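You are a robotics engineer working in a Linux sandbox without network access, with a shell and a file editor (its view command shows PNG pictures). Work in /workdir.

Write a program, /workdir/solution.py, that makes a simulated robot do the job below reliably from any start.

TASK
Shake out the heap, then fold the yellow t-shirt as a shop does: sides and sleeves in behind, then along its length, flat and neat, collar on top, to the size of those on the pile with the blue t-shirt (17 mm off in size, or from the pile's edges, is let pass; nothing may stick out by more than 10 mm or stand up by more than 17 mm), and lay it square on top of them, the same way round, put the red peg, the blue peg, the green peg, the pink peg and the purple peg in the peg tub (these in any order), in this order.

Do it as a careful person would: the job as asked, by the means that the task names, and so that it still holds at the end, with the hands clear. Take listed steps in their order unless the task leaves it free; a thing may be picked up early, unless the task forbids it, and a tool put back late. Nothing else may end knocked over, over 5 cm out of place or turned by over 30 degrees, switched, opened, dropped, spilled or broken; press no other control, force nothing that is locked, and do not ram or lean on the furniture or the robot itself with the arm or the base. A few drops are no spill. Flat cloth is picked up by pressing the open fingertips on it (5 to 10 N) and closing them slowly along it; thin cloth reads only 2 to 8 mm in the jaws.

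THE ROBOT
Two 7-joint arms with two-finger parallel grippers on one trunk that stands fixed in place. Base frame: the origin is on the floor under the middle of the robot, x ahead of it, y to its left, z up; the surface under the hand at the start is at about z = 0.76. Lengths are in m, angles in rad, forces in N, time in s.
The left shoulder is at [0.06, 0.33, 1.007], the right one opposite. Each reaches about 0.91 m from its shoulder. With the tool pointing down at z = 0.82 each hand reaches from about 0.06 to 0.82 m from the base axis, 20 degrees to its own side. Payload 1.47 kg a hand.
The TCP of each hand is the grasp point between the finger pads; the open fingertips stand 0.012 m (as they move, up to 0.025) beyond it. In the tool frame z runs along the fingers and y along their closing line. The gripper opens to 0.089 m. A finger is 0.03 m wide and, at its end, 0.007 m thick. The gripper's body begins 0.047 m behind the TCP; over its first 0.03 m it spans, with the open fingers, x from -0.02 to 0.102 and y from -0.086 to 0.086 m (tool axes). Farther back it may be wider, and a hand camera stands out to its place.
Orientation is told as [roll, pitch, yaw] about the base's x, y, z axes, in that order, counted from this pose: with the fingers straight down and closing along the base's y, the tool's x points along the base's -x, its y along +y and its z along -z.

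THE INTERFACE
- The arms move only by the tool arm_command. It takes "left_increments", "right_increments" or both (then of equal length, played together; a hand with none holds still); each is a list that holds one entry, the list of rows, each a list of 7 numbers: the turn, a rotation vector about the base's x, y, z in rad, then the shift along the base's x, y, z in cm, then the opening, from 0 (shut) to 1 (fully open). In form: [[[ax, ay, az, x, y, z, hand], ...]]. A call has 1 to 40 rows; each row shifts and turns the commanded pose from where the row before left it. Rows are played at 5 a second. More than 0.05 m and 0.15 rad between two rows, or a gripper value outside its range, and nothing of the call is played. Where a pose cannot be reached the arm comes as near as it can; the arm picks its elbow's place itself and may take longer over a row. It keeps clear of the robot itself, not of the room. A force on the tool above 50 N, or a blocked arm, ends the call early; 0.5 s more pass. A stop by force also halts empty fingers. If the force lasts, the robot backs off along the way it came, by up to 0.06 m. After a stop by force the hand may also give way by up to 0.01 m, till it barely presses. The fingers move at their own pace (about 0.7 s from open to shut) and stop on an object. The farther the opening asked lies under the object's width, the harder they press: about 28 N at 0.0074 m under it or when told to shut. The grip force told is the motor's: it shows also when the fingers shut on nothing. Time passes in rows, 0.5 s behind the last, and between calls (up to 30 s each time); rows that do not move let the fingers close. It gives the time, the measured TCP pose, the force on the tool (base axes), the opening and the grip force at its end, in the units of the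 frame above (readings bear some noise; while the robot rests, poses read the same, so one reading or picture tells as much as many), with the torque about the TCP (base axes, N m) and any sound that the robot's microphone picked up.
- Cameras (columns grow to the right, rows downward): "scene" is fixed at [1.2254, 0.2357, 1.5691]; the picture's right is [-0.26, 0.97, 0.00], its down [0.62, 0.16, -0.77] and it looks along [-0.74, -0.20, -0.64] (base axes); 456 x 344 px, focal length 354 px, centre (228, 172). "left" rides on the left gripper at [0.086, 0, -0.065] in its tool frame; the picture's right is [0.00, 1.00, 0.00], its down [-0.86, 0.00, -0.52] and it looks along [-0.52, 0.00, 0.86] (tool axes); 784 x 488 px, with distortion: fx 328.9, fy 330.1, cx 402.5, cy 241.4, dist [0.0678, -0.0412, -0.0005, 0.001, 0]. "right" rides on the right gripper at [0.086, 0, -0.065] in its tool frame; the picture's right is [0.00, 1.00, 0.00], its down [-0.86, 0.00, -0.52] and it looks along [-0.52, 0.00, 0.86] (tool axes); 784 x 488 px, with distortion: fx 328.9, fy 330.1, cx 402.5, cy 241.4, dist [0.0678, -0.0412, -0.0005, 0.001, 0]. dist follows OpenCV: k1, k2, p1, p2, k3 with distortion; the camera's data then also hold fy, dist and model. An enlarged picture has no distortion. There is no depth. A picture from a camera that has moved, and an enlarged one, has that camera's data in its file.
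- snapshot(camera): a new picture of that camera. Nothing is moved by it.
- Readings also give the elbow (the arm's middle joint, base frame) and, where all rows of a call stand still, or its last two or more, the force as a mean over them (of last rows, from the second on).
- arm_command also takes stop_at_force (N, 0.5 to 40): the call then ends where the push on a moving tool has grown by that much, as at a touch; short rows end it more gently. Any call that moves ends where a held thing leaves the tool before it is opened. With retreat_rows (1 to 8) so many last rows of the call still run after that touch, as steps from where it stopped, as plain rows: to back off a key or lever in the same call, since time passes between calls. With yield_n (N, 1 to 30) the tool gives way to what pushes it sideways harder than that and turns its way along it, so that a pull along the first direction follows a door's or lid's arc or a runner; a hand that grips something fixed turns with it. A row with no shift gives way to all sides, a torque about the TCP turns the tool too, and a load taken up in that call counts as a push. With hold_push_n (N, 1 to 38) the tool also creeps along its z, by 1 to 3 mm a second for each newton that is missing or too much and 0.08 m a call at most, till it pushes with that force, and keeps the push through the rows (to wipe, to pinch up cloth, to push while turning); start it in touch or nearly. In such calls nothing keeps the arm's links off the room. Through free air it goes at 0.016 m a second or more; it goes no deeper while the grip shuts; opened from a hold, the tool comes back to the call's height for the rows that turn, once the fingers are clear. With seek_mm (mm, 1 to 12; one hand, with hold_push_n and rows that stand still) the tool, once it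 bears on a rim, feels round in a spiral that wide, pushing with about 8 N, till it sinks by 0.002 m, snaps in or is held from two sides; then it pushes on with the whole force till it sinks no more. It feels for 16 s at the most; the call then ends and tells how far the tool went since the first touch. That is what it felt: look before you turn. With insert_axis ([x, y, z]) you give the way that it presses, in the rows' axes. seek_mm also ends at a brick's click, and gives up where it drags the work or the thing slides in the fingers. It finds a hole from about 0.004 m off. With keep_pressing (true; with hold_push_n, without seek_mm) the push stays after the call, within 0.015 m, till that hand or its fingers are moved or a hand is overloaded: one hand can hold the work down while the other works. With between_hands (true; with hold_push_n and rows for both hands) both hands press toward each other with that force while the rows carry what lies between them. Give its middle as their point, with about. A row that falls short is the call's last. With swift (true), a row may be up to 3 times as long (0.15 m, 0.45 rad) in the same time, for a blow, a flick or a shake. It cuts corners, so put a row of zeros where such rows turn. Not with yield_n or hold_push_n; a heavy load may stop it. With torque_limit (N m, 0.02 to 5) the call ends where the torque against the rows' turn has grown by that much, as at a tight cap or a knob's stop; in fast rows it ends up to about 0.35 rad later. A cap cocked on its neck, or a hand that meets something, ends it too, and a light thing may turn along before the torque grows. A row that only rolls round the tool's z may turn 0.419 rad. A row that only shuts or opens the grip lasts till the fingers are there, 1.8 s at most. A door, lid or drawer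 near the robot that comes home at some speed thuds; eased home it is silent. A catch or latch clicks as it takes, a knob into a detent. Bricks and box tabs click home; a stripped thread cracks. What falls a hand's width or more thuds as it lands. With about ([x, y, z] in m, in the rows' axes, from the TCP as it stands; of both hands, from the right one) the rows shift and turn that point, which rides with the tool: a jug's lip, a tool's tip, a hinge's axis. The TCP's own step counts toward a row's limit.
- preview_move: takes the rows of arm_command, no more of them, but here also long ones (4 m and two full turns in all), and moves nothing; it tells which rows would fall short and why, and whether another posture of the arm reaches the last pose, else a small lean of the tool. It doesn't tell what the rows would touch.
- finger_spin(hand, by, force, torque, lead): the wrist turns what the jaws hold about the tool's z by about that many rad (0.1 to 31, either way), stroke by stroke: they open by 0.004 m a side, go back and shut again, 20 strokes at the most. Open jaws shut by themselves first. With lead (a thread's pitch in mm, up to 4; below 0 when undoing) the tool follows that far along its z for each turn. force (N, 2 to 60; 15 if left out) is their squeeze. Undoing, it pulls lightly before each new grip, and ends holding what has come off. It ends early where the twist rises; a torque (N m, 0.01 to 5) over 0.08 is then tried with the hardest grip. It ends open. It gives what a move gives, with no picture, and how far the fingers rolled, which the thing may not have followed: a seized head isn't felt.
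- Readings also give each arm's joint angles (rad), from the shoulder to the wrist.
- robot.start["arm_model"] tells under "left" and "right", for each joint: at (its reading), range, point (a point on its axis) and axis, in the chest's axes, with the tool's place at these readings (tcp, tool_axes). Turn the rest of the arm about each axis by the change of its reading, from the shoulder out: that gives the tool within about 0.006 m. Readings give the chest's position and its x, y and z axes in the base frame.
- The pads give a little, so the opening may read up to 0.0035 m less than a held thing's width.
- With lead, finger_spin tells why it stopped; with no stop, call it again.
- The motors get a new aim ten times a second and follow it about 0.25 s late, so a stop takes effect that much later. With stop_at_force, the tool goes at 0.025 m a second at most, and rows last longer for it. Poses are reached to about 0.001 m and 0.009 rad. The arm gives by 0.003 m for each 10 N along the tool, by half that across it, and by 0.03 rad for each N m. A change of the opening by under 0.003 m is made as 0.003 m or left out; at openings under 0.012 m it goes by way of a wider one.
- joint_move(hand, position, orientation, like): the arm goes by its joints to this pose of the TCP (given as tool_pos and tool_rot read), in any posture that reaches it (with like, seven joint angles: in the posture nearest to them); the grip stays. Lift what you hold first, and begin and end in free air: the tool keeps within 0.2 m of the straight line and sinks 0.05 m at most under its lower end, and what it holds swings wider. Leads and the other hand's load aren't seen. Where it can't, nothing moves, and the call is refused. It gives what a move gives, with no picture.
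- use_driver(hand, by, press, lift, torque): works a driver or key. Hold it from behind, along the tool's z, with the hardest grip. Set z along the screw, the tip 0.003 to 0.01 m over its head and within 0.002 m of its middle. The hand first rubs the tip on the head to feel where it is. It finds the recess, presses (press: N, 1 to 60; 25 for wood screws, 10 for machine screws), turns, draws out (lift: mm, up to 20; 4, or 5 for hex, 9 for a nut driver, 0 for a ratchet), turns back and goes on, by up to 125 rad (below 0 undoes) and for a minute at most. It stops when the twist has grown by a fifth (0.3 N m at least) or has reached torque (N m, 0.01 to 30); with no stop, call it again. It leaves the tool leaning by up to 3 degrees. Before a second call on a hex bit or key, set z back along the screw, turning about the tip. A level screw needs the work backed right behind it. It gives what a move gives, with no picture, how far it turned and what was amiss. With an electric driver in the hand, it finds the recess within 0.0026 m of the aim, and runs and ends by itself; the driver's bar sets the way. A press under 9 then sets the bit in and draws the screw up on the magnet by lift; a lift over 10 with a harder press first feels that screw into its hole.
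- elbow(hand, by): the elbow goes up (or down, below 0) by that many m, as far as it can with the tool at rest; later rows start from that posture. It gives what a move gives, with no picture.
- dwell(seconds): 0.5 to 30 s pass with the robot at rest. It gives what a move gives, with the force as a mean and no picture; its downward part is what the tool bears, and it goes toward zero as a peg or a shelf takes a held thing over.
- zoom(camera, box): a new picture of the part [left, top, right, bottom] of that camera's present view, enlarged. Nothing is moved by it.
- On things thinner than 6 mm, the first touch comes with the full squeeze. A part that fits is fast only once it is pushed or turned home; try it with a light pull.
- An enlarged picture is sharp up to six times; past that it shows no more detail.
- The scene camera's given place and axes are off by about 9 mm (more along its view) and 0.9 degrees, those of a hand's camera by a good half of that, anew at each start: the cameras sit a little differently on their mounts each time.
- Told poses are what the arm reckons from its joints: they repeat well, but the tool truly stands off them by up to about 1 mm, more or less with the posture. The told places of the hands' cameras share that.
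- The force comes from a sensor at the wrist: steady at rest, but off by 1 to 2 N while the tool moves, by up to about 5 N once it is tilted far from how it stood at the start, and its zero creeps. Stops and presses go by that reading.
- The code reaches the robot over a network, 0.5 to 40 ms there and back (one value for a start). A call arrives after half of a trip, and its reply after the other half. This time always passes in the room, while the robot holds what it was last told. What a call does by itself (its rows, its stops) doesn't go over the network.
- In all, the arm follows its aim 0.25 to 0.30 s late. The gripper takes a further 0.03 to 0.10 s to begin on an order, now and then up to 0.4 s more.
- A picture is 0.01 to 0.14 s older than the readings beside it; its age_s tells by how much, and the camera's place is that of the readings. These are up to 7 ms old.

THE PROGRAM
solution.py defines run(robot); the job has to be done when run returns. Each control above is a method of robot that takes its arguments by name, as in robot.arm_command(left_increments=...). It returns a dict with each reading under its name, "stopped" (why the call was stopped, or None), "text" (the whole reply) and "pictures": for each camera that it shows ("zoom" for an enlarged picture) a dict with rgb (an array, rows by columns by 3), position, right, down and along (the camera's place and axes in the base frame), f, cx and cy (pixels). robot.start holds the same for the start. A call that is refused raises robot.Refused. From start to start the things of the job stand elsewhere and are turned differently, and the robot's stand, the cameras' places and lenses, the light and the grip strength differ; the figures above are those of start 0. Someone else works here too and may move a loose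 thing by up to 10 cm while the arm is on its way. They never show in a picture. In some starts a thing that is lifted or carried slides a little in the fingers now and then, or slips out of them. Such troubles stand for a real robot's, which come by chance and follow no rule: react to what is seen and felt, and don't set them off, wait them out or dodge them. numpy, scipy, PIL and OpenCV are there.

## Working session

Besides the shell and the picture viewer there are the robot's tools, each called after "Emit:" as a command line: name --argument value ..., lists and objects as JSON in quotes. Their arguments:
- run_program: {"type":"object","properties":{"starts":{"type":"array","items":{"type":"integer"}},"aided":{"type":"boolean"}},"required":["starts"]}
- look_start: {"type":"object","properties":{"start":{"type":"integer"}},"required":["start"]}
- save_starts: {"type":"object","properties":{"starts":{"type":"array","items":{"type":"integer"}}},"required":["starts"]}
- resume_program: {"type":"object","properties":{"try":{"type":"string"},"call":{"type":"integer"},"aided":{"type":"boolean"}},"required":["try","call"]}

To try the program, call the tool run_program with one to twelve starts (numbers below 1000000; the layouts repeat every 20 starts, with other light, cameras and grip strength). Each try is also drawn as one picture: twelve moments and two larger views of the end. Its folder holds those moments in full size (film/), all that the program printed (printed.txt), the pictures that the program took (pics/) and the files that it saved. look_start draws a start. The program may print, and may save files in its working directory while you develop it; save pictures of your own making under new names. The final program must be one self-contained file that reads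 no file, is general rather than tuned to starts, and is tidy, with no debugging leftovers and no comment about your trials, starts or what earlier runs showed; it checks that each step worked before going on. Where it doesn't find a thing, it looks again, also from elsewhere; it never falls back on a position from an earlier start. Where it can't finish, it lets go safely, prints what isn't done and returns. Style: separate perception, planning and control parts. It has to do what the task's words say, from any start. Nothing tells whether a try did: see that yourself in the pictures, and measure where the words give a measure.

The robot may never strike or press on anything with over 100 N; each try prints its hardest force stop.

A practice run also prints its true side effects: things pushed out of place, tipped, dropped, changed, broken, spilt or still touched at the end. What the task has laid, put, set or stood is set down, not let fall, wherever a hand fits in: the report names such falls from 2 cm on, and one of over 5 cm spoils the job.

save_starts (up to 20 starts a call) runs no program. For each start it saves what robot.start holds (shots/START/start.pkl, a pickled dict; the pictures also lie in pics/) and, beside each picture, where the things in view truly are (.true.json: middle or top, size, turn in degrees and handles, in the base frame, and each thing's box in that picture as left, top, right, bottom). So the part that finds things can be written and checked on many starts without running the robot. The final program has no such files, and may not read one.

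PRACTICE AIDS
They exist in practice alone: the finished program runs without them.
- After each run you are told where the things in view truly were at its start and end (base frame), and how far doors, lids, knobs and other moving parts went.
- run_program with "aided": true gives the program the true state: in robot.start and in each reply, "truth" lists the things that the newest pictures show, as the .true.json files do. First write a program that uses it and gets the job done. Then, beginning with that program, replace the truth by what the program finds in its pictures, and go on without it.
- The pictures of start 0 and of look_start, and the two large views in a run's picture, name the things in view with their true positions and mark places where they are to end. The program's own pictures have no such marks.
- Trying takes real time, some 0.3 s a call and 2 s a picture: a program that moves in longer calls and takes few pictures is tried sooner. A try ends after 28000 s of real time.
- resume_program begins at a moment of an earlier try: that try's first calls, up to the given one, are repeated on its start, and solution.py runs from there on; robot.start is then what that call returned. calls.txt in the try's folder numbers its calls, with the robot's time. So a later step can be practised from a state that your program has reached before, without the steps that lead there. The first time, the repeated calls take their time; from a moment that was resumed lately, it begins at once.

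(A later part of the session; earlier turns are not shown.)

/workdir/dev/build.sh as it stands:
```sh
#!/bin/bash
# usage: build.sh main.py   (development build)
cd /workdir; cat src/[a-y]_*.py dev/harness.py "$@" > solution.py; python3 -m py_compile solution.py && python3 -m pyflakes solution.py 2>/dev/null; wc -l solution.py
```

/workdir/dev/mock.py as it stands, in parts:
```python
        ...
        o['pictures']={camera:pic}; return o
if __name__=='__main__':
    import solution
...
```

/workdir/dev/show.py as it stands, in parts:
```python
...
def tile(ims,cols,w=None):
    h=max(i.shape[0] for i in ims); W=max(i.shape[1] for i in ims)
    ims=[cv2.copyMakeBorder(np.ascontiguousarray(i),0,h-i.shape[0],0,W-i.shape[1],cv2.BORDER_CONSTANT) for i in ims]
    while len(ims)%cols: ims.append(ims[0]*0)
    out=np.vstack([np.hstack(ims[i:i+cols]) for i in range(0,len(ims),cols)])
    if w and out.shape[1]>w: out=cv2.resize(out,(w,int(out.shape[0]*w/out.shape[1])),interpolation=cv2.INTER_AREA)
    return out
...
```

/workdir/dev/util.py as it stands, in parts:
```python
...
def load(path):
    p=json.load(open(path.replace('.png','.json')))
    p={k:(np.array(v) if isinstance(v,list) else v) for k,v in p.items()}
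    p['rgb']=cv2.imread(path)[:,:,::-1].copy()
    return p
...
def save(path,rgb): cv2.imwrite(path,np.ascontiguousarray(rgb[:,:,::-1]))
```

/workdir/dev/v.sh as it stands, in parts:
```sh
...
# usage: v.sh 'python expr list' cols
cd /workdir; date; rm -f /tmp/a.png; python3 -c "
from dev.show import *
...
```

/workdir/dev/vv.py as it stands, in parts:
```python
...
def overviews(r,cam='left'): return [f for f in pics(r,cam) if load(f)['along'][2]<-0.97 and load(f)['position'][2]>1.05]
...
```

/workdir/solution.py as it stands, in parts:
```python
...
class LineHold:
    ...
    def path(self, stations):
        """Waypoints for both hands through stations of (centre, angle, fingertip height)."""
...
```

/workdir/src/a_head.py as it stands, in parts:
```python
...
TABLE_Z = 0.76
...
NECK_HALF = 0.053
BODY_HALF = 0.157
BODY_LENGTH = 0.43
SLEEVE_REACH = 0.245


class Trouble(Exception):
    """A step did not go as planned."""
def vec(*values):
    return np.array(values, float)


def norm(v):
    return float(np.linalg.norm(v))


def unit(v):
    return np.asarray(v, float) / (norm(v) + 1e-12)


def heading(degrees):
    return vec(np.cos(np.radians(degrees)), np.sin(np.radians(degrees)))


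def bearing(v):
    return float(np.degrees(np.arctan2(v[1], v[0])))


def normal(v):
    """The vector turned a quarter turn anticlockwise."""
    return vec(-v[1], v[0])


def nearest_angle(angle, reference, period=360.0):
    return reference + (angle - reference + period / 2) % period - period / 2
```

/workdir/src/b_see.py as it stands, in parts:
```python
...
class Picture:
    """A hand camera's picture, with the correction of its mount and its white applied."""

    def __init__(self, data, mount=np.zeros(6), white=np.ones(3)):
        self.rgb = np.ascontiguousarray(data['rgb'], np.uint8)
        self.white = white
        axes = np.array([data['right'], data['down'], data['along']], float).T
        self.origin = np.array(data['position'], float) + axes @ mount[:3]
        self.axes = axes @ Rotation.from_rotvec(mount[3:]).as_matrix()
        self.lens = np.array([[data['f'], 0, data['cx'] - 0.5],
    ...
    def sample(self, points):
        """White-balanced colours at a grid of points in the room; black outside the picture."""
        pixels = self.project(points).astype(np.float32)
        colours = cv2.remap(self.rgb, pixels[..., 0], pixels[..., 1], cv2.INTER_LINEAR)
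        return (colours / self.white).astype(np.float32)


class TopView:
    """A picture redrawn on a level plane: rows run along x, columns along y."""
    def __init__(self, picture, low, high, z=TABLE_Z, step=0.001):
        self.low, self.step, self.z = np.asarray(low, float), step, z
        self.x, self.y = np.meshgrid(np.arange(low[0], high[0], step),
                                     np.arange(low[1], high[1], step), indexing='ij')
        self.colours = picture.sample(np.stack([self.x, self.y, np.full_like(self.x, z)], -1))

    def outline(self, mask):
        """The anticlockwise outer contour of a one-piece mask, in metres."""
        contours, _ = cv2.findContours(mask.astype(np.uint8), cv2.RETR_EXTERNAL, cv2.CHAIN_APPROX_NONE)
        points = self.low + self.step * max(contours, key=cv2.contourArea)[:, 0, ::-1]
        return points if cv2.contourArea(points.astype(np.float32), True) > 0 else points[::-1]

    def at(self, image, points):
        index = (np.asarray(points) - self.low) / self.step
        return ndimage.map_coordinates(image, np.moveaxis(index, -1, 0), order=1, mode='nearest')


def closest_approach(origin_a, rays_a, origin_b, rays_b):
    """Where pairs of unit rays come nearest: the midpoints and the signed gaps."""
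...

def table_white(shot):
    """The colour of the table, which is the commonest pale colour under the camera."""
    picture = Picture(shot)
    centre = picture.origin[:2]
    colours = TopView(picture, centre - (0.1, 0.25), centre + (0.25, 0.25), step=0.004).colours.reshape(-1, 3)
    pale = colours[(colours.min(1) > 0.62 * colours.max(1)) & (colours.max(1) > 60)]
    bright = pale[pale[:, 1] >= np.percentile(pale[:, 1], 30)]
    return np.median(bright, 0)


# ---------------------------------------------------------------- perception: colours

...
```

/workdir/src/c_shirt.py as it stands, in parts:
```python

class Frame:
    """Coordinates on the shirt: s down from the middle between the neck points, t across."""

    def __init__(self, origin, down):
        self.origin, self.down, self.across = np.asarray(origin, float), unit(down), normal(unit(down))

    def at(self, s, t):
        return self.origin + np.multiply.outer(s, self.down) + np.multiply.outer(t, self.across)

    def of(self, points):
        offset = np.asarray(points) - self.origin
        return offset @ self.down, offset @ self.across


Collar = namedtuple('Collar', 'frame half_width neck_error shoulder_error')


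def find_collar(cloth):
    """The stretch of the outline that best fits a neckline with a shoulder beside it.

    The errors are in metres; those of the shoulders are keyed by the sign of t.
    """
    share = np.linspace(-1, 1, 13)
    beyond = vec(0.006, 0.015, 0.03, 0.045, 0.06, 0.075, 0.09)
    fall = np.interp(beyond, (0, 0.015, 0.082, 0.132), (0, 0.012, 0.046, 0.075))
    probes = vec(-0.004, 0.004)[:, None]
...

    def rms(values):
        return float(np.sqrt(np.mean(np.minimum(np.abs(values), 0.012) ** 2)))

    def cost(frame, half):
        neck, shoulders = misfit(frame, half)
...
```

```bash
cd /workdir; python3 - <<'E'
import re
s=open('src/b_see.py').read()
i=s.index('# ---------------------------------------------------------------- perception: colours')
s=s[:i]+'''# ---------------------------------------------------------------- perception: colours and shapes


def is_yellow(colours):
    red, green, blue = np.moveaxis(colours + 0.004, -1, 0)
    return (red > 0.16) & (blue < 0.72 * green) & (blue < 0.56 * red) & (green > 0.58 * red) & (green < 0.93 * red)


def is_table(colours):
    return (colours.min(-1) > 0.82 * colours.max(-1)) & (colours[..., 1] > 0.45)


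def has_hue(colours, hues, saturation=0.28):
    hue, vivid, value = np.moveaxis(cv2.cvtColor(colours, cv2.COLOR_RGB2HSV), -1, 0)
    return ((hue - hues[0]) % 360 <= hues[1] - hues[0]) & (vivid > saturation) & (value > 0.1)


def pieces(mask, least=1):
    """The connected pieces of a mask, largest first."""
    count, labels, stats, _ = cv2.connectedComponentsWithStats(mask.astype(np.uint8), connectivity=4)
    order = sorted(range(1, count), key=lambda i: -stats[i, cv2.CC_STAT_AREA])
    return [labels == i for i in order if stats[i, cv2.CC_STAT_AREA] >= least]


def opened(mask, size):
    kernel = cv2.getStructuringElement(cv2.MORPH_ELLIPSE, (size, size))
    return cv2.morphologyEx(mask.astype(np.uint8), cv2.MORPH_OPEN, kernel) > 0


def closed(mask, size):
    return ~opened(~mask, size)


class Shape:
    """One piece of a top view."""

    def __init__(self, view, mask):
        self.view = view
        self.mask = ndimage.binary_fill_holes(mask)
        self.outline = view.outline(self.mask)
        inside, outside = ndimage.distance_transform_edt(self.mask), ndimage.distance_transform_edt(~self.mask)
        self.depth = view.step * (inside - outside)
        self.area = self.mask.sum() * view.step ** 2
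        self.centre = view.points[self.mask].mean(0)

    def depth_at(self, points):
        """How far points lie inside the outline; below zero outside it."""
        return self.view.at(self.depth, points)

    def extreme(self, direction):
        return self.outline[np.argmax(self.outline @ direction)]

    def nearest(self, point):
        return self.outline[np.argmin(np.linalg.norm(self.outline - point, axis=1))]

    def within(self, tip, depth):
        """The point that far inside the shape from a point of its outline."""
        near = self.mask & (np.linalg.norm(self.view.points - tip, axis=-1) < 2 * depth)
        return tip + depth * unit(self.view.points[near].mean(0) - tip)


# ---------------------------------------------------------------- perception: the table


def find_table_edge(picture):
    """The x of the table's near edge in front of the left arm."""
    view = TopView(picture, (0.1, 0.0), (0.6, 0.45), step=0.002)
    found = pieces(opened(is_table(view.colours), 5), 5000)
    if not found:
        raise Trouble('the table is not in view')
    seen = found[0].any(0)
    return float(np.median(view.points[found[0].argmax(0)[seen], 0, 0]))


def find_free_limit(picture, edge):
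    """The least y at which the table is clear of the things that stand before the right arm."""
    view = TopView(picture, (edge + 0.04, -0.3), (edge + 0.44, 0.06), TABLE_Z + 0.01, step=0.002)
    things = pieces(opened(has_hue(view.colours, (0, 360), 0.24), 5), 500)
    return max([-0.07] + [view.points[thing][:, 1].max() for thing in things]) + 0.03
'''
s=s.replace('''        self.x, self.y = np.meshgrid(np.arange(low[0], high[0], step),
                                     np.arange(low[1], high[1], step), indexing='ij')
        self.colours = picture.sample(np.stack([self.x, self.y, np.full_like(self.x, z)], -1))
''','''        x, y = np.meshgrid(np.arange(low[0], high[0], step), np.arange(low[1], high[1], step), indexing='ij')
        self.points = np.dstack([x, y])
        self.colours = picture.sample(np.dstack([x, y, np.full_like(x, z)]))
''')
s=s.replace('''def table_white(shot):
    """The colour of the table, which is the commonest pale colour under the camera."""
    picture = Picture(shot)
    centre = picture.origin[:2]
    colours = TopView(picture, centre - (0.1, 0.25), centre + (0.25, 0.25), step=0.004).colours.reshape(-1, 3)
''','''def table_white(shot, centre):
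    """The colour of the table, which is the commonest pale colour round a point of it."""
    colours = TopView(Picture(shot), centre - (0.15, 0.25), centre + (0.2, 0.25), step=0.004).colours.reshape(-1, 3)
''')
s=s.replace('''"""A hand camera's picture, with''','''"""A camera's picture, with''')
open('src/b_see.py','w').write(s)

s=open('src/c_shirt.py').read()
i=s.index('class Frame'); j=s.index('Collar = namedtuple'); 
frame=s[i:j]; collar=s[s.index('def find_collar'):]
head='''

# ---------------------------------------------------------------- perception: the t-shirt

Collar = namedtuple('Collar', 'frame half_width neck_error shoulder_error')
Side = namedtuple('Side', 'frame length error sleeve_out')
Panel = namedtuple('Panel', 'frame length width waver')


'''
cloth='''def find_cloth(picture, edge, z=TABLE_Z + 0.004):
    view = TopView(picture, (edge - 0.03, -0.45), (edge + 0.495, 0.78), z)
    found = pieces(opened(is_yellow(view.colours), 3), 4000)
    if not found:
        raise Trouble('the yellow t-shirt is not in view')
    vivid = view.colours[..., 2] < 0.42 * view.colours[..., 0]
    return Shape(view, max(found, key=lambda piece: (piece & vivid).sum()))


def hanging_view(picture, top, across, half_width, drop):
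    """The points and colours of an upright plane that hangs from a point."""
    heights, offsets = np.meshgrid(np.arange(top[2] - drop, top[2] - 0.02, 0.0015),
                                   np.arange(-half_width, half_width, 0.0015), indexing='ij')
    points = np.dstack([top[:2] + offsets[..., None] * across, heights])
    return points, picture.sample(points)


def find_low_end(picture, holder):
    """The ray from the camera to the lowest end of the cloth that hangs from a point."""
    points, colours = hanging_view(picture, holder, normal(unit(holder[:2] - picture.origin[:2])), 0.14, 0.62)
    heights = points[..., 2]
    found = pieces(opened(is_yellow(colours) & (colours[..., 2] < 0.45 * colours[..., 0]), 3), 150)
    if not found:
        raise Trouble('the hanging t-shirt is not in view')
    cloth = max(found[:3], key=lambda piece: (heights[piece] - heights.min()).sum())
    lowest = heights[cloth].min()
    end = points[cloth & (heights < lowest + 0.025)].mean(0)
    end[2] = lowest
    return unit(end - picture.origin)


def printed_area(colours, cloth):
    """How many pixels of a filled mask of the cloth show the print that is on its front."""
    marks = opened(cloth & ~is_yellow(colours) & (colours.max(-1) > 0.3), 5)
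    return int(marks.sum())


def hangs_facing(picture, top, across):
    """Whether the shirt that hangs from a line shows its front to a camera."""
    _, colours = hanging_view(picture, top, across, 0.25, 0.3)
    found = pieces(opened(is_yellow(colours), 3), 2000)
    return bool(found) and printed_area(colours, ndimage.binary_fill_holes(found[0])) > 60


def lies_face_up(cloth, frame):
    s, t = frame.of(cloth.view.points)
    return printed_area(cloth.view.colours, cloth.mask & (np.abs(s - 0.15) < 0.08) & (np.abs(t) < 0.09)) > 500


'''
tail='''

def find_hem_corner(cloth, collar, side):
    """The tip of the outline that lies where the hem corner of one side belongs, if there is one."""
    frame = collar.frame
    tip = cloth.extreme(frame.down + 0.8 * side * frame.across)
    from_neck = norm(tip - frame.at(0, side * NECK_HALF))
    astray = norm(tip - frame.at(BODY_LENGTH, side * BODY_HALF))
    return tip if abs(from_neck - 0.435) < 0.035 and astray < 0.13 else None


def fit_side(cloth, collar, side, corner):
    """Fits the cut of one side, from the neck over the shoulder and down the seam to the hem, to the outline."""
    neck = collar.frame.at(0, side * collar.half_width)
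    down = heading(bearing(corner - neck) - side * bearing((BODY_LENGTH, BODY_HALF - NECK_HALF)))
    cut = np.vstack([[(0.015, 0.0), (0.011, 0.027), (0.005, 0.043)] * 2,
                     np.linspace((0.012, 0.068), (0.046, 0.135), 5),
                     np.linspace((0.25, BODY_HALF), (0.415, BODY_HALF), 8),
                     np.linspace((BODY_LENGTH, 0.14), (BODY_LENGTH, 0.05), 5)])

    def placed(x, points):
        return Frame(x[:2], heading(np.degrees(x[2]))).at(points[:, 0] * x[3], side * points[:, 1])

    start = vec(*(neck - side * NECK_HALF * normal(down)), np.radians(bearing(down)), 1.0)
    x = least_squares(lambda x: cloth.depth_at(placed(x, cut)), start, loss='soft_l1', f_scale=0.003,
                      x_scale=(0.01, 0.01, 0.03, 0.03), max_nfev=25).x
    sleeve = np.array([(0.10, 0.17), (0.13, 0.205), (0.16, 0.18)])
    return Side(Frame(x[:2], heading(np.degrees(x[2]))), BODY_LENGTH * x[3],
                rms(cloth.depth_at(placed(x, cut))), bool((cloth.depth_at(placed(x, sleeve)) > 0).all()))


def fit_edge(shape, frame, side, first, last):
    """The line t(s) of the outline on one side between two values of s, and its worst departure from that."""
    s, t = frame.of(shape.outline)
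    chosen = (s > first) & (s < last) & (side * t > 0.03)
    if chosen.sum() < 20:
        raise Trouble('an edge of the t-shirt is not in view')
    line = np.polyfit(s[chosen], t[chosen], 1)
    return line, float(np.abs(t[chosen] - np.polyval(line, s[chosen])).max())


def fit_panel(shape, down):
    """The place and size of a shirt with its sides folded in, from a rough idea of its direction."""
    frame = Frame(shape.centre, down)
    for _ in range(3):
        s = frame.of(shape.outline)[0]
        edges = [fit_edge(shape, frame, side, s.min() + 0.055, s.max() - 0.025) for side in (1, -1)]
        slope, offset = (edges[0][0] + edges[1][0]) / 2
        frame = Frame(frame.at(0, offset), frame.down + slope * frame.across)
    s, t = frame.of(shape.outline)
    return Panel(Frame(frame.at(s.min(), 0), frame.down), np.ptp(s), np.ptp(t), max(edge[1] for edge in edges))


def find_stitched_edges(cloth):
    """The straight stretches of the outline that are hem or cuff, longest first, each as its two ends."""
    corners = cv2.approxPolyDP((cloth.outline * 1000).astype(np.float32), 9, True)[:, 0] / 1000
    shade = cloth.view.colours[..., :2].sum(-1)
    inset = np.round(cloth.depth * 1000)
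    edges = []
    for first, last in zip(corners, np.roll(corners, -1, 0)):
        length = norm(last - first)
        s, t = Frame(first, last - first).of(cloth.view.points)
        band = (s > 0.015) & (s < length - 0.015) & (np.abs(t) < 0.035)
        rings = [shade[band & (inset == depth)] for depth in range(8, 22)]
        if length < 0.07 or min(len(ring) for ring in rings) < 10:
            continue
        profile = np.array([np.median(ring) for ring in rings])
        dips = np.minimum(profile[:-8], profile[8:]) - profile[4:-4]
        if dips.max() > 0.05 * np.median(profile):
            edges.append((first, last))
    return sorted(edges, key=lambda edge: -norm(edge[1] - edge[0]))
'''
collar=collar.replace('''    def rms(values):
        return float(np.sqrt(np.mean(np.minimum(np.abs(values), 0.012) ** 2)))

''','')
open('src/c_shirt.py','w').write(head+frame+'''def rms(misfits):
    return float(np.sqrt(np.mean(np.minimum(np.abs(misfits), 0.012) ** 2)))


'''+cloth+collar.rstrip()+'\n'+tail)

open('src/c_things.py','w').write('''

# ---------------------------------------------------------------- perception: pile, pegs and tub

Box = namedtuple('Box', 'centre angle length width')


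def bounding_box(points):
    """The least rectangle round some points; the angle is that of its length."""
    centre, size, angle = cv2.minAreaRect((points * 1000).astype(np.float32))
    return Box(vec(*centre) / 1000, angle + 90 * (size[1] > size[0]), max(size) / 1000, min(size) / 1000)


def right_half(picture, edge, z):
    return TopView(picture, (edge - 0.02, -0.62), (edge + 0.56, 0.12), z)


def find_blue_shirt(picture, edge, z):
    view = right_half(picture, edge, z)
    found = pieces(opened(has_hue(view.colours, PILE_HUES), 5), 15000)
    if not found:
        raise Trouble('the blue t-shirt is not in view')
    return Shape(view, found[0])


def find_pile_level(pictures, edge):
    """The height of the blue t-shirt's outline, from two pictures taken side by side above it."""
    z = TABLE_Z + 0.03
    sights = []
    for picture in pictures:
        sights += picture.origin, unit(vec(*find_blue_shirt(picture, edge, z).centre, z) - picture.origin)
    return float(closest_approach(*sights)[0][2])


def find_pile(picture, edge, z):
    """The blue t-shirt as a panel whose origin is at its collar."""
    shape = find_blue_shirt(picture, edge, z)
    box = bounding_box(shape.outline)
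    ways = [heading(box.angle), -heading(box.angle)]
    collar_end = min(ways, key=lambda way: ((shape.view.points[shape.mask] - box.centre) @ way
                                            > box.length / 2 - 0.02).sum())
    return fit_panel(shape, -collar_end)


def find_tub(picture, edge):
    view = right_half(picture, edge, TABLE_Z + TUB_HEIGHT)
    found = pieces(opened(has_hue(view.colours, TUB_HUES), 3), 700)
    if not found or found[0].sum() < 3000:
        raise Trouble('the peg tub is not in view')
    middle = view.points[found[0]].mean(0)
    points = [view.points[piece] for piece in found]
    return bounding_box(np.vstack([part for part in points if norm(part.mean(0) - middle) < 0.1]))


def find_pegs(picture, edge, z=TABLE_Z + 0.016):
    """The pegs in view, by colour."""
    view = right_half(picture, edge, z)
    pegs = {}
    for name, hues in PEG_HUES.items():
        mask = opened(closed(has_hue(view.colours, hues), 7), 3)
        boxes = [bounding_box(view.points[piece]) for piece in pieces(mask, 450)]
        boxes = [box for box in boxes if 0.055 < box.length < 0.1 and 0.01 < box.width < 0.032]
        if boxes:
            pegs[name] = min(boxes, key=lambda box: abs(box.length - PEG_LENGTH))
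    return pegs


def shows_in_tub(picture, tub, name):
    """Whether some of a peg is seen within the tub's rim."""
    view = TopView(picture, tub.centre - 0.1, tub.centre + 0.1, TABLE_Z + TUB_HEIGHT)
    inside = np.abs(Frame(tub.centre, heading(tub.angle)).of(view.points)).max(0) < tub.width / 2
    return opened(inside & has_hue(view.colours, PEG_HUES[name]), 3).sum() > 60
''')
s=open('src/a_head.py').read()
s=s.replace('''SLEEVE_REACH = 0.245
''','''
# The other things; hues are in degrees.
PILE_HUES = (188, 222)
TUB_HUES = (141, 180)
PEG_HUES = {'red': (353, 374), 'blue': (208, 236), 'green': (95, 138), 'pink': (318, 351), 'purple': (252, 300)}
TUB_HEIGHT = 0.05
PEG_LENGTH = 0.074
''')
open('src/a_head.py','w').write(s)
E
dev/build.sh /dev/null
cat > dev/t_collar.py <<'E'
import sys,time; sys.path.insert(0,'/workdir')
from dev.vv import *
import solution as S
def pic_of(f,mount=np.zeros(6),edge=0.3):
    p=load(f); return S.Picture(p,mount,S.table_white(p,S.vec(edge+0.2,0.2 if 'right' not in os.path.basename(f) else -0.2)))
def cloth_of(f,edge=0.30): return S.find_cloth(pic_of(f,edge=edge),edge)
def draw(c): return np.clip(c.view.colours*200,0,255).astype(np.uint8).copy()
def px(c,p): q=(np.asarray(p)-c.view.low)/c.view.step; return (int(round(q[1])),int(round(q[0])))
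def fin(c,im,txt,k=0.55,y=(-0.1,0.6)):
    a=int((y[0]-c.view.low[1])/c.view.step); b=int((y[1]-c.view.low[1])/c.view.step)
    im=cv2.resize(im[::-1,a:b][:,::-1],None,fx=k,fy=k,interpolation=cv2.INTER_AREA); im=np.ascontiguousarray(im)
    for i,t in enumerate(txt.split('\n')): cv2.putText(im,t,(3,14+14*i),0,0.42,(0,0,0),3); cv2.putText(im,t,(3,14+14*i),0,0.42,(0,255,0),1)
    return im
def annotate(f,edge=0.3,k=0.45,c=None):
    c=c or cloth_of(f,edge); im=draw(c); txt=f"{f.split('/')[-3][:3]}_{f.split('/')[-3][9:]}/{os.path.basename(f)[:3]} a{c.area*1e3:.0f}"
    for a,b in S.find_stitched_edges(c): cv2.line(im,px(c,a),px(c,b),(0,0,255),3)
    if c.area>0.035:
        q=S.find_collar(c); txt+=f"\nn{q.neck_error*1e3:.1f} s{q.shoulder_error[1]*1e3:.1f} {q.shoulder_error[-1]*1e3:.1f} h{q.half_width*1e3:.0f}"
        if q.neck_error<0.0025:
            txt+=' UP' if S.lies_face_up(c,q.frame) else ''
            for a,b in (((0,-q.half_width),(0,q.half_width)),((0,0),(0.1,0))): cv2.line(im,px(c,q.frame.at(*a)),px(c,q.frame.at(*b)),(255,0,0),2)
            for s in (1,-1):
                tip=S.find_hem_corner(c,q,s) if q.shoulder_error[s]<0.004 else None
                if tip is not None:
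                    cv2.circle(im,px(c,tip),6,(255,0,255),2); d=S.fit_side(c,q,s,tip); txt+=f"\n{s}: L{d.length*1e3:.0f} e{d.error*1e3:.1f} {'sleeve' if d.sleeve_out else ''}"
                    cv2.line(im,px(c,d.frame.at(0.048,s*0.095)),px(c,d.frame.at(d.length-0.022,s*0.09)),(255,255,255),2)
    return fin(c,im,txt,k)
if __name__=='__main__':
    ims=[]
    for r in sorted(glob.glob('/workdir/runs/0[01]*'))[:24]:
        if r.split('/')[-1][:3] in ('007','010','012','013'): continue
        for f in overviews(r)[(3 if '014' in r else 0):]:
            try: ims.append(annotate(f,0.2 if '114' in r else 0.3))
            except S.Trouble as e: print(f,e)
    print(len(ims)); save('/tmp/a.png',tile(ims[-30:],6,1900))
E
rm -f /tmp/a.png; python3 dev/t_collar.py
cat > /tmp/t3.py <<'E'
import sys; sys.path.insert(0,'/workdir'); sys.path.insert(0,'/workdir/dev')
from t_collar import *
import re
np.set_printoptions(precision=1,suppress=True,linewidth=200)
for r in sorted(glob.glob('/workdir/runs/014*')):
    n=int(r[-3:]); T={t['name']:t for t in json.load(open(f'/workdir/shots/{n}/pics/000_scene.true.json'))['things']}
    m=re.findall(r'\[([^\]]*)\]',[l for l in open(r+'/notes.txt') if 'mount' in l][0]); mount=np.array(m[2].split(),float); edge=0.2 if n==114 else 0.3
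    fs=overviews(r,'right'); b=T['folded blue t-shirt']
    for f in fs[:2]:
      for mm in (mount,):
        p=pic_of(f,mm,edge)
        try:
            P=S.find_pile(p,edge,0.791); print(n,'pile',(P.frame.at(P.length/2,0)-b['centre'][:2])*1e3,'ang %.1f'%(S.bearing(-P.frame.down)-b['yaw']-90),'L %.0f W %.0f wav %.1f'%(P.length*1e3,P.width*1e3,P.waver*1e3),end=' ')
        except S.Trouble as e: print(e,end=' ')
        t=S.find_tub(p,edge); print('tub',(t.centre-T['peg tub']['centre'][:2])*1e3,'%.0f %.0f'%(t.length*1e3,t.width*1e3),'lim %.3f'%S.find_free_limit(p,edge),end=' ')
        pg=S.find_pegs(p,edge); print(len(pg),np.mean([(v.centre-T[k+' peg']['centre'][:2])*1e3 for k,v in pg.items()],0),np.array([S.nearest_angle(v.angle-T[k+' peg']['yaw'],0,180) for k,v in pg.items()]))
for f,top in (('015_start100/pics/061',(0.72,0.19,1.15)),('015_start100/pics/072',(0.31,0.19,1.11))):
    p=pic_of(f'/workdir/runs/{f}_scene.png'); print(f,S.hangs_facing(p,S.vec(*top),S.vec(0,1)))
E
python3 /tmp/t3.py
```

```text
966 solution.py
/workdir/runs/005_start0/pics/073_left.png the yellow t-shirt is not in view
/workdir/runs/005_start0/pics/089_left.png the yellow t-shirt is not in view
/workdir/runs/005_start0/pics/093_left.png the yellow t-shirt is not in view
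29Traceback (most recent call last):
  File "/tmp/t3.py", line 8, in <module>
    fs=overviews(r,'right'); b=T['folded blue t-shirt']
                               ~^^^^^^^^^^^^^^^^^^^^^^^
KeyError: 'folded blue t-shirt'
```

View /tmp/a.png

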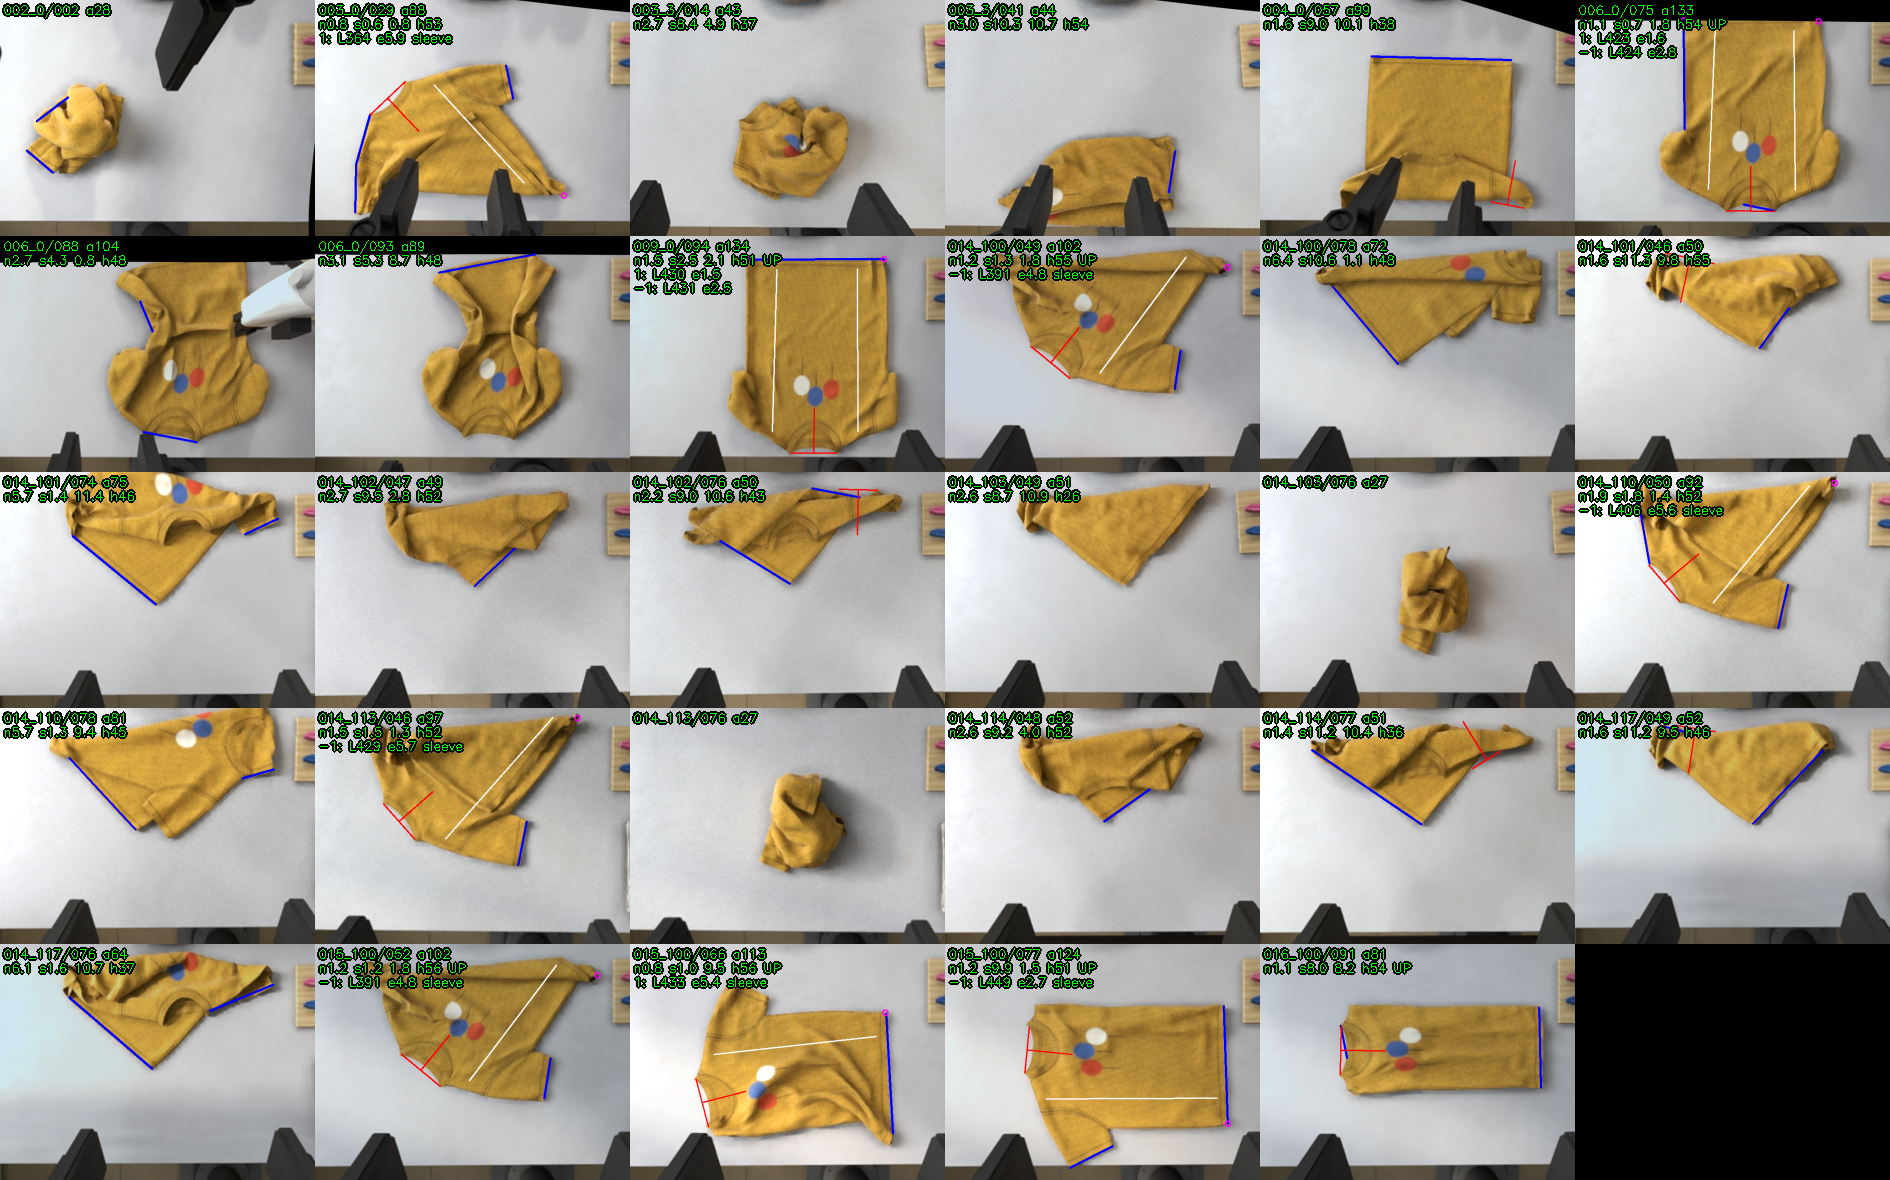

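```bash
cd /workdir; python3 - <<'E'
s=open('src/c_shirt.py').read()
i=s.index('def find_hem_corner'); j=s.index('def fit_edge')
s=s[:i]+'''def find_side(cloth, collar, side):
    """One side of the shirt from the shoulder to the hem corner, or None where either is not seen.

    Its frame is fitted to the hem corner; it is clean when that corner and the sleeve lie spread out.
    """
    neck = collar.frame.at(0, side * collar.half_width)
    tip = cloth.extreme(collar.frame.down + 0.8 * side * collar.frame.across)
    astray = norm(tip - collar.frame.at(BODY_LENGTH, side * BODY_HALF))
    if collar.shoulder_error[side] > 0.0033 or abs(norm(tip - neck) - 0.435) > 0.04 or astray > 0.14:
        return None
    cut = np.vstack([np.linspace((-0.15, 0), (-0.015, 0), 8), np.linspace((0, -0.015), (0, -0.09), 6)]) * (1, side)
    angle = bearing(tip - neck) - side * bearing((BODY_LENGTH, BODY_HALF - NECK_HALF))
    fit = least_squares(lambda x: cloth.depth_at(Frame(x[:2], heading(x[2])).at(*cut.T)), vec(*tip, angle),
                        loss='soft_l1', f_scale=0.003, x_scale=(0.01, 0.01, 5), max_nfev=25)
    corner = Frame(fit.x[:2], heading(fit.x[2]))
    sleeve = collar.frame.at(vec(0.10, 0.13, 0.15), side * vec(0.17, 0.205, 0.18))
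    clean = (rms(fit.fun) < 0.0025 and corner.down @ collar.frame.down > 0.88
             and abs(norm(corner.origin - neck) - 0.437) < 0.025 and cloth.depth_at(sleeve).min() > 0)
    return Side(side, tip, Frame(corner.at(-BODY_LENGTH, -side * BODY_HALF), corner.down), clean, rms(fit.fun))


'''+s[j:]
s=s.replace("Side = namedtuple('Side', 'frame length error sleeve_out')","Side = namedtuple('Side', 'sign tip frame clean error')")
open('src/c_shirt.py','w').write(s)
s=open('dev/t_collar.py').read()
i=s.index("                tip=S.find_hem"); j=s.index("    return fin(c,im,txt,k)")
s=s[:i]+'''                d=S.find_side(c,q,s)
                if d is not None:
                    cv2.circle(im,px(c,d.tip),6,(255,0,255),2); txt+=f"\\n{s}: L{S.norm(d.tip-q.frame.at(0,s*q.half_width))*1e3:.0f} e{d.error*1e3:.1f} {'clean' if d.clean else ''}"
                    if d.clean: cv2.line(im,px(c,q.frame.at(0.048,s*0.095)),px(c,d.frame.at(0.408,s*0.09)),(255,255,255),2)
'''+s[j:]
open('dev/t_collar.py','w').write(s)
E
dev/build.sh /dev/null; rm -f /tmp/a.png; python3 dev/t_collar.py; python3 - <<'E'
import json
for n in (100,101,113,117): print([t['name'] for t in json.load(open(f'/workdir/shots/{n}/pics/000_scene.true.json'))['things']])
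E
sed -i "s#T={t\['name'\]:t for t in json.load(open(f'/workdir/shots/{n}/pics/000_scene.true.json'))\['things'\]}#T={t['name']:t for c in ('scene','left','right') for t in json.load(open(f'/workdir/shots/{n}/pics/000_{c}.true.json'))['things'] if 'centre' in t}#" /tmp/t3.py; python3 /tmp/t3.py
```

```text
958 solution.py
/workdir/runs/005_start0/pics/073_left.png the yellow t-shirt is not in view
/workdir/runs/005_start0/pics/089_left.png the yellow t-shirt is not in view
/workdir/runs/005_start0/pics/093_left.png the yellow t-shirt is not in view
29
['yellow t-shirt', 'red peg', 'peg tub', 'blue peg', 'green peg', 'pink peg', 'purple peg', 'lid', 'lid', 'orange flask', 'drinking bottle']
['yellow t-shirt', 'red peg', 'peg tub', 'blue peg', 'green peg', 'pink peg', 'purple peg', 'folded blue t-shirt', 'folded white t-shirt', 'lid', 'little wooden board', 'orange flask', 'peg tub']
['yellow t-shirt', 'red peg', 'peg tub', 'blue peg', 'green peg', 'pink peg', 'purple peg', 'folded blue t-shirt', 'folded white t-shirt', 'lid', 'little wooden board', 'orange flask', 'peg tub']
['yellow t-shirt', 'red peg', 'peg tub', 'blue peg', 'green peg', 'pink peg', 'purple peg', 'folded blue t-shirt', 'folded white t-shirt', 'lid', 'little wooden board', 'orange flask', 'peg tub']Traceback (most recent call last):
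  File "/tmp/t3.py", line 8, in <module>
    fs=overviews(r,'right'); b=T['folded blue t-shirt']
                               ~^^^^^^^^^^^^^^^^^^^^^^^
KeyError: 'folded blue t-shirt'
```

View /tmp/a.png

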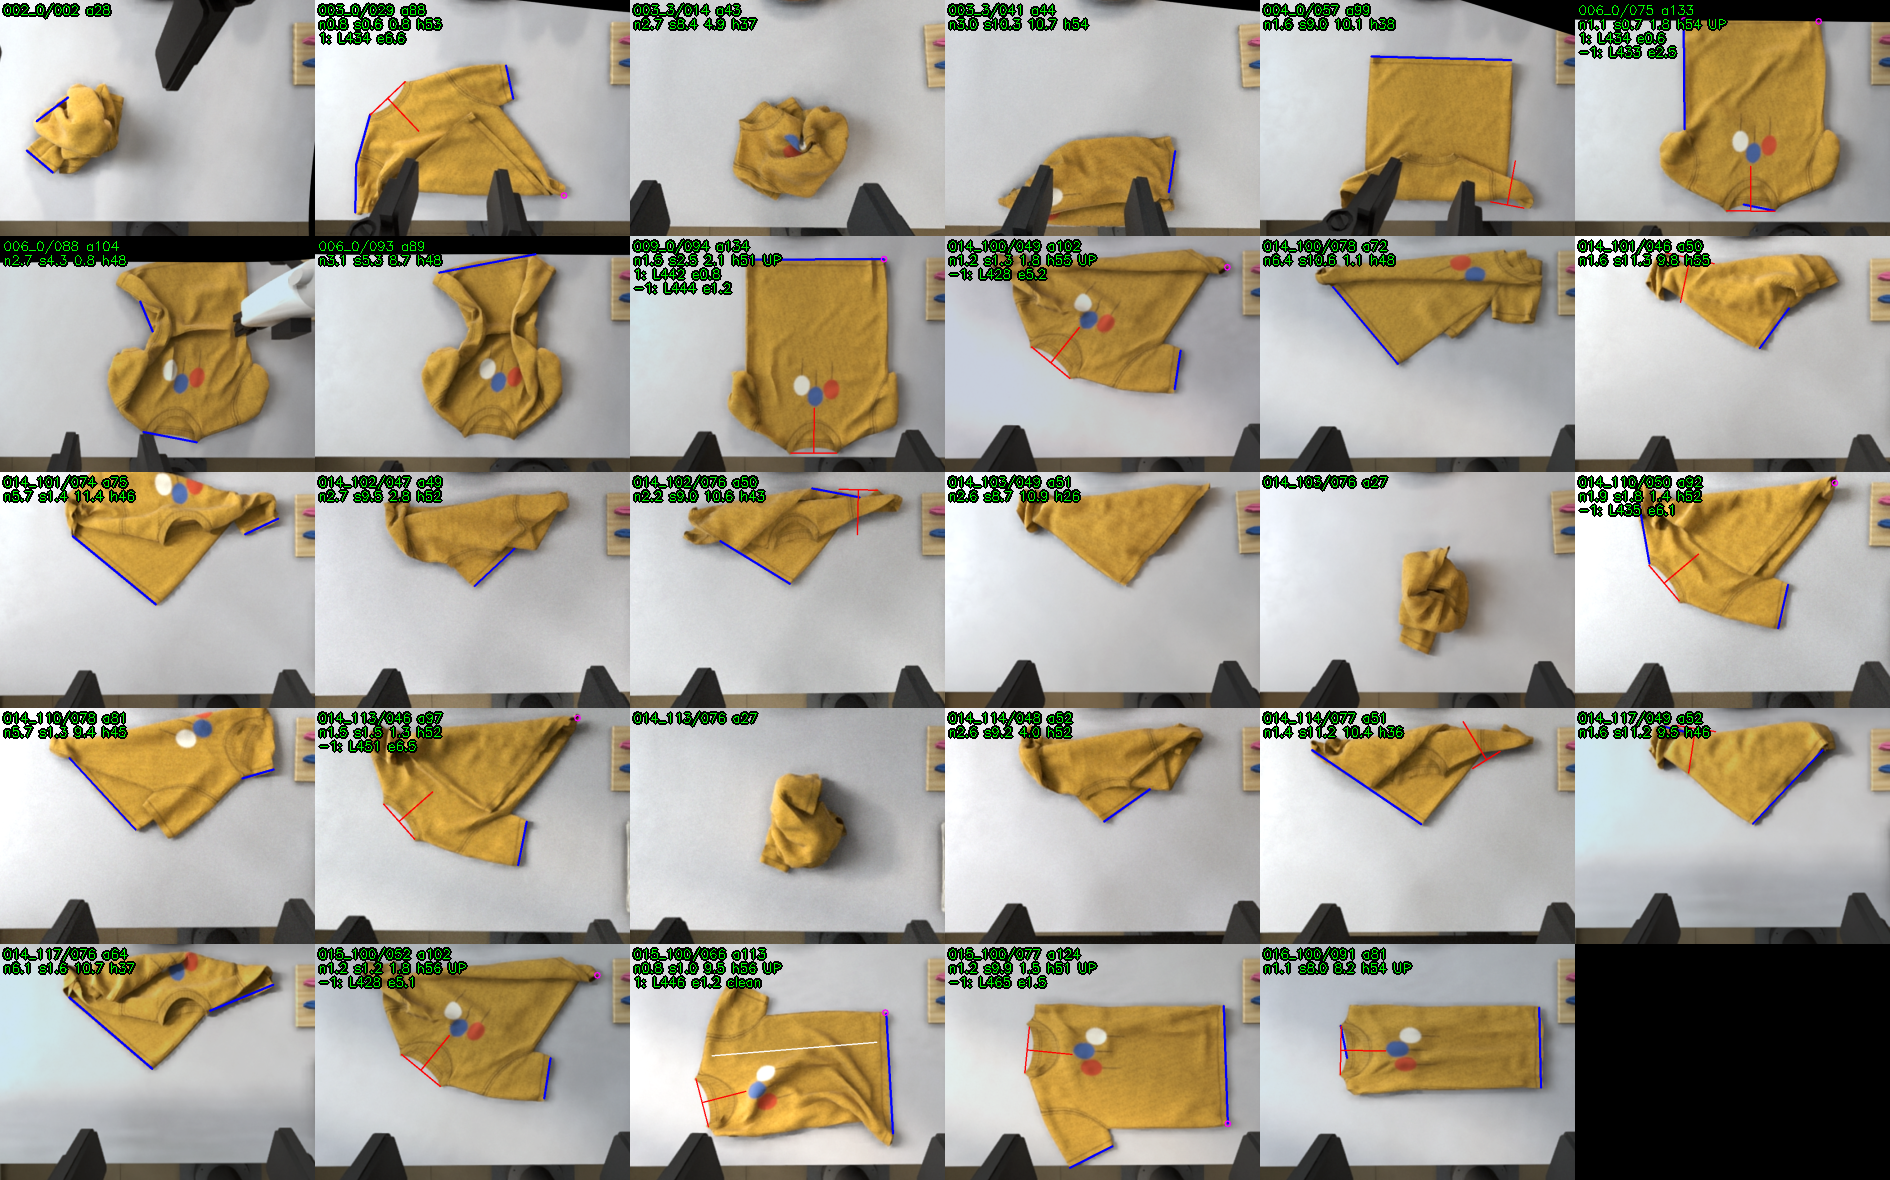

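```bash
cd /workdir; sed -i 's/abs(norm(corner.origin - neck) - 0.437) < 0.025/abs(norm(corner.origin - neck) - 0.445) < 0.03/; s/abs(norm(tip - neck) - 0.435) > 0.04/abs(norm(tip - neck) - 0.44) > 0.045/' src/c_shirt.py; dev/build.sh /dev/null; python3 - <<'E'
import json,glob,collections
d=collections.defaultdict(list)
for n in list(range(20))+list(range(100,120)):
    seen={}
    for c in ('scene','left','right'):
        for t in json.load(open(f'/workdir/shots/{n}/pics/000_{c}.true.json'))['things']:
            if 'centre' in t: seen[t['name']]=t
    for k,t in seen.items(): d[k].append((n,t['centre'],t.get('size')))
for k,v in d.items():
    print(k,len(v), v if len(v)<12 else '')
E
sed -i "s#n=int(r\[-3:\]); T=#n=int(r[-3:]); n=0 if n==100 else n; T=#" /tmp/t3.py; python3 /tmp/t3.py
```

```text
958 solution.py
yellow t-shirt 40 
red peg 40 
blue peg 40 
green peg 40 
pink peg 40 
purple peg 40 
folded blue t-shirt 32 
folded white t-shirt 32 
little wooden board 25 
lid 38 
peg tub 22 
orange flask 37 
drinking bottle 15 
0 pile [-2.5 -0.1] ang 0.8 L 222 W 185 wav 1.7 tub [-0.9 -4.2] 136 132 lim -0.034 3 [ 3.6 -1.4] [-1.3 -2.  -1.3]
0 pile [-2.3 -2.1] ang 0.6 L 222 W 183 wav 1.3 tub [-0.3 -3.5] 134 134 lim -0.034 5 [ 3.2 -2.5] [-1.5 -0.8  0.7 -0.2 -0.4]
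101 pile [-0.1  0.5] ang 0.8 L 220 W 182 wav 1.6 tub [ 1.2 -0.6] 132 130 lim -0.032 5 [2.4 1.3] [ 0.6  0.2 -0.4  0.8  0.8]
101 pile [ 0.9 -1. ] ang 0.8 L 220 W 181 wav 1.6 tub [1.5 0.9] 134 132 lim -0.032 5 [3.  0.7] [0.2 1.1 0.7 2.  0.4]
102 pile [0.2 3.2] ang 1.0 L 217 W 180 wav 1.4 tub [-6.   3.5] 134 127 lim -0.034 5 [-0.5  1.8] [-0.6 -0.4 -0.1  0.5 -1. ]
102 pile [0.4 1.8] ang 1.1 L 217 W 178 wav 1.3 tub [-4.5  4.4] 133 130 lim -0.034 5 [0.2 1.2] [-0.4  0.4 -2.   2.   0.9]Traceback (most recent call last):
  File "/tmp/t3.py", line 8, in <module>
    fs=overviews(r,'right'); b=T['folded blue t-shirt']
                               ~^^^^^^^^^^^^^^^^^^^^^^^
KeyError: 'folded blue t-shirt'
```

```bash
cd /workdir; python3 - <<'E'
import json,glob,collections
for n in list(range(20))+list(range(100,120)):
    for c in ('scene',):
        for t in json.load(open(f'/workdir/shots/{n}/pics/000_{c}.true.json'))['things']:
            if t['name']=='drinking bottle': print(n,t['centre'],t['size'])
E
```

```text
1 [0.68, -0.635, 0.876] [0.066, 0.066, 0.233]
4 [0.68, -0.635, 0.876] [0.066, 0.066, 0.233]
6 [0.68, -0.635, 0.876] [0.066, 0.066, 0.233]
8 [0.68, -0.635, 0.876] [0.066, 0.066, 0.233]
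10 [0.68, -0.635, 0.876] [0.066, 0.066, 0.233]
16 [0.68, -0.635, 0.876] [0.066, 0.066, 0.233]
100 [0.68, -0.635, 0.876] [0.066, 0.066, 0.233]
103 [0.68, -0.635, 0.876] [0.066, 0.066, 0.233]
104 [0.68, -0.635, 0.876] [0.066, 0.066, 0.233]
108 [0.68, -0.635, 0.876] [0.066, 0.066, 0.233]
110 [0.68, -0.635, 0.876] [0.066, 0.066, 0.233]
112 [0.68, -0.635, 0.876] [0.066, 0.066, 0.233]
116 [0.68, -0.635, 0.876] [0.066, 0.066, 0.233]
118 [0.68, -0.635, 0.876] [0.066, 0.066, 0.233]
119 [0.68, -0.635, 0.876] [0.066, 0.066, 0.233]
```

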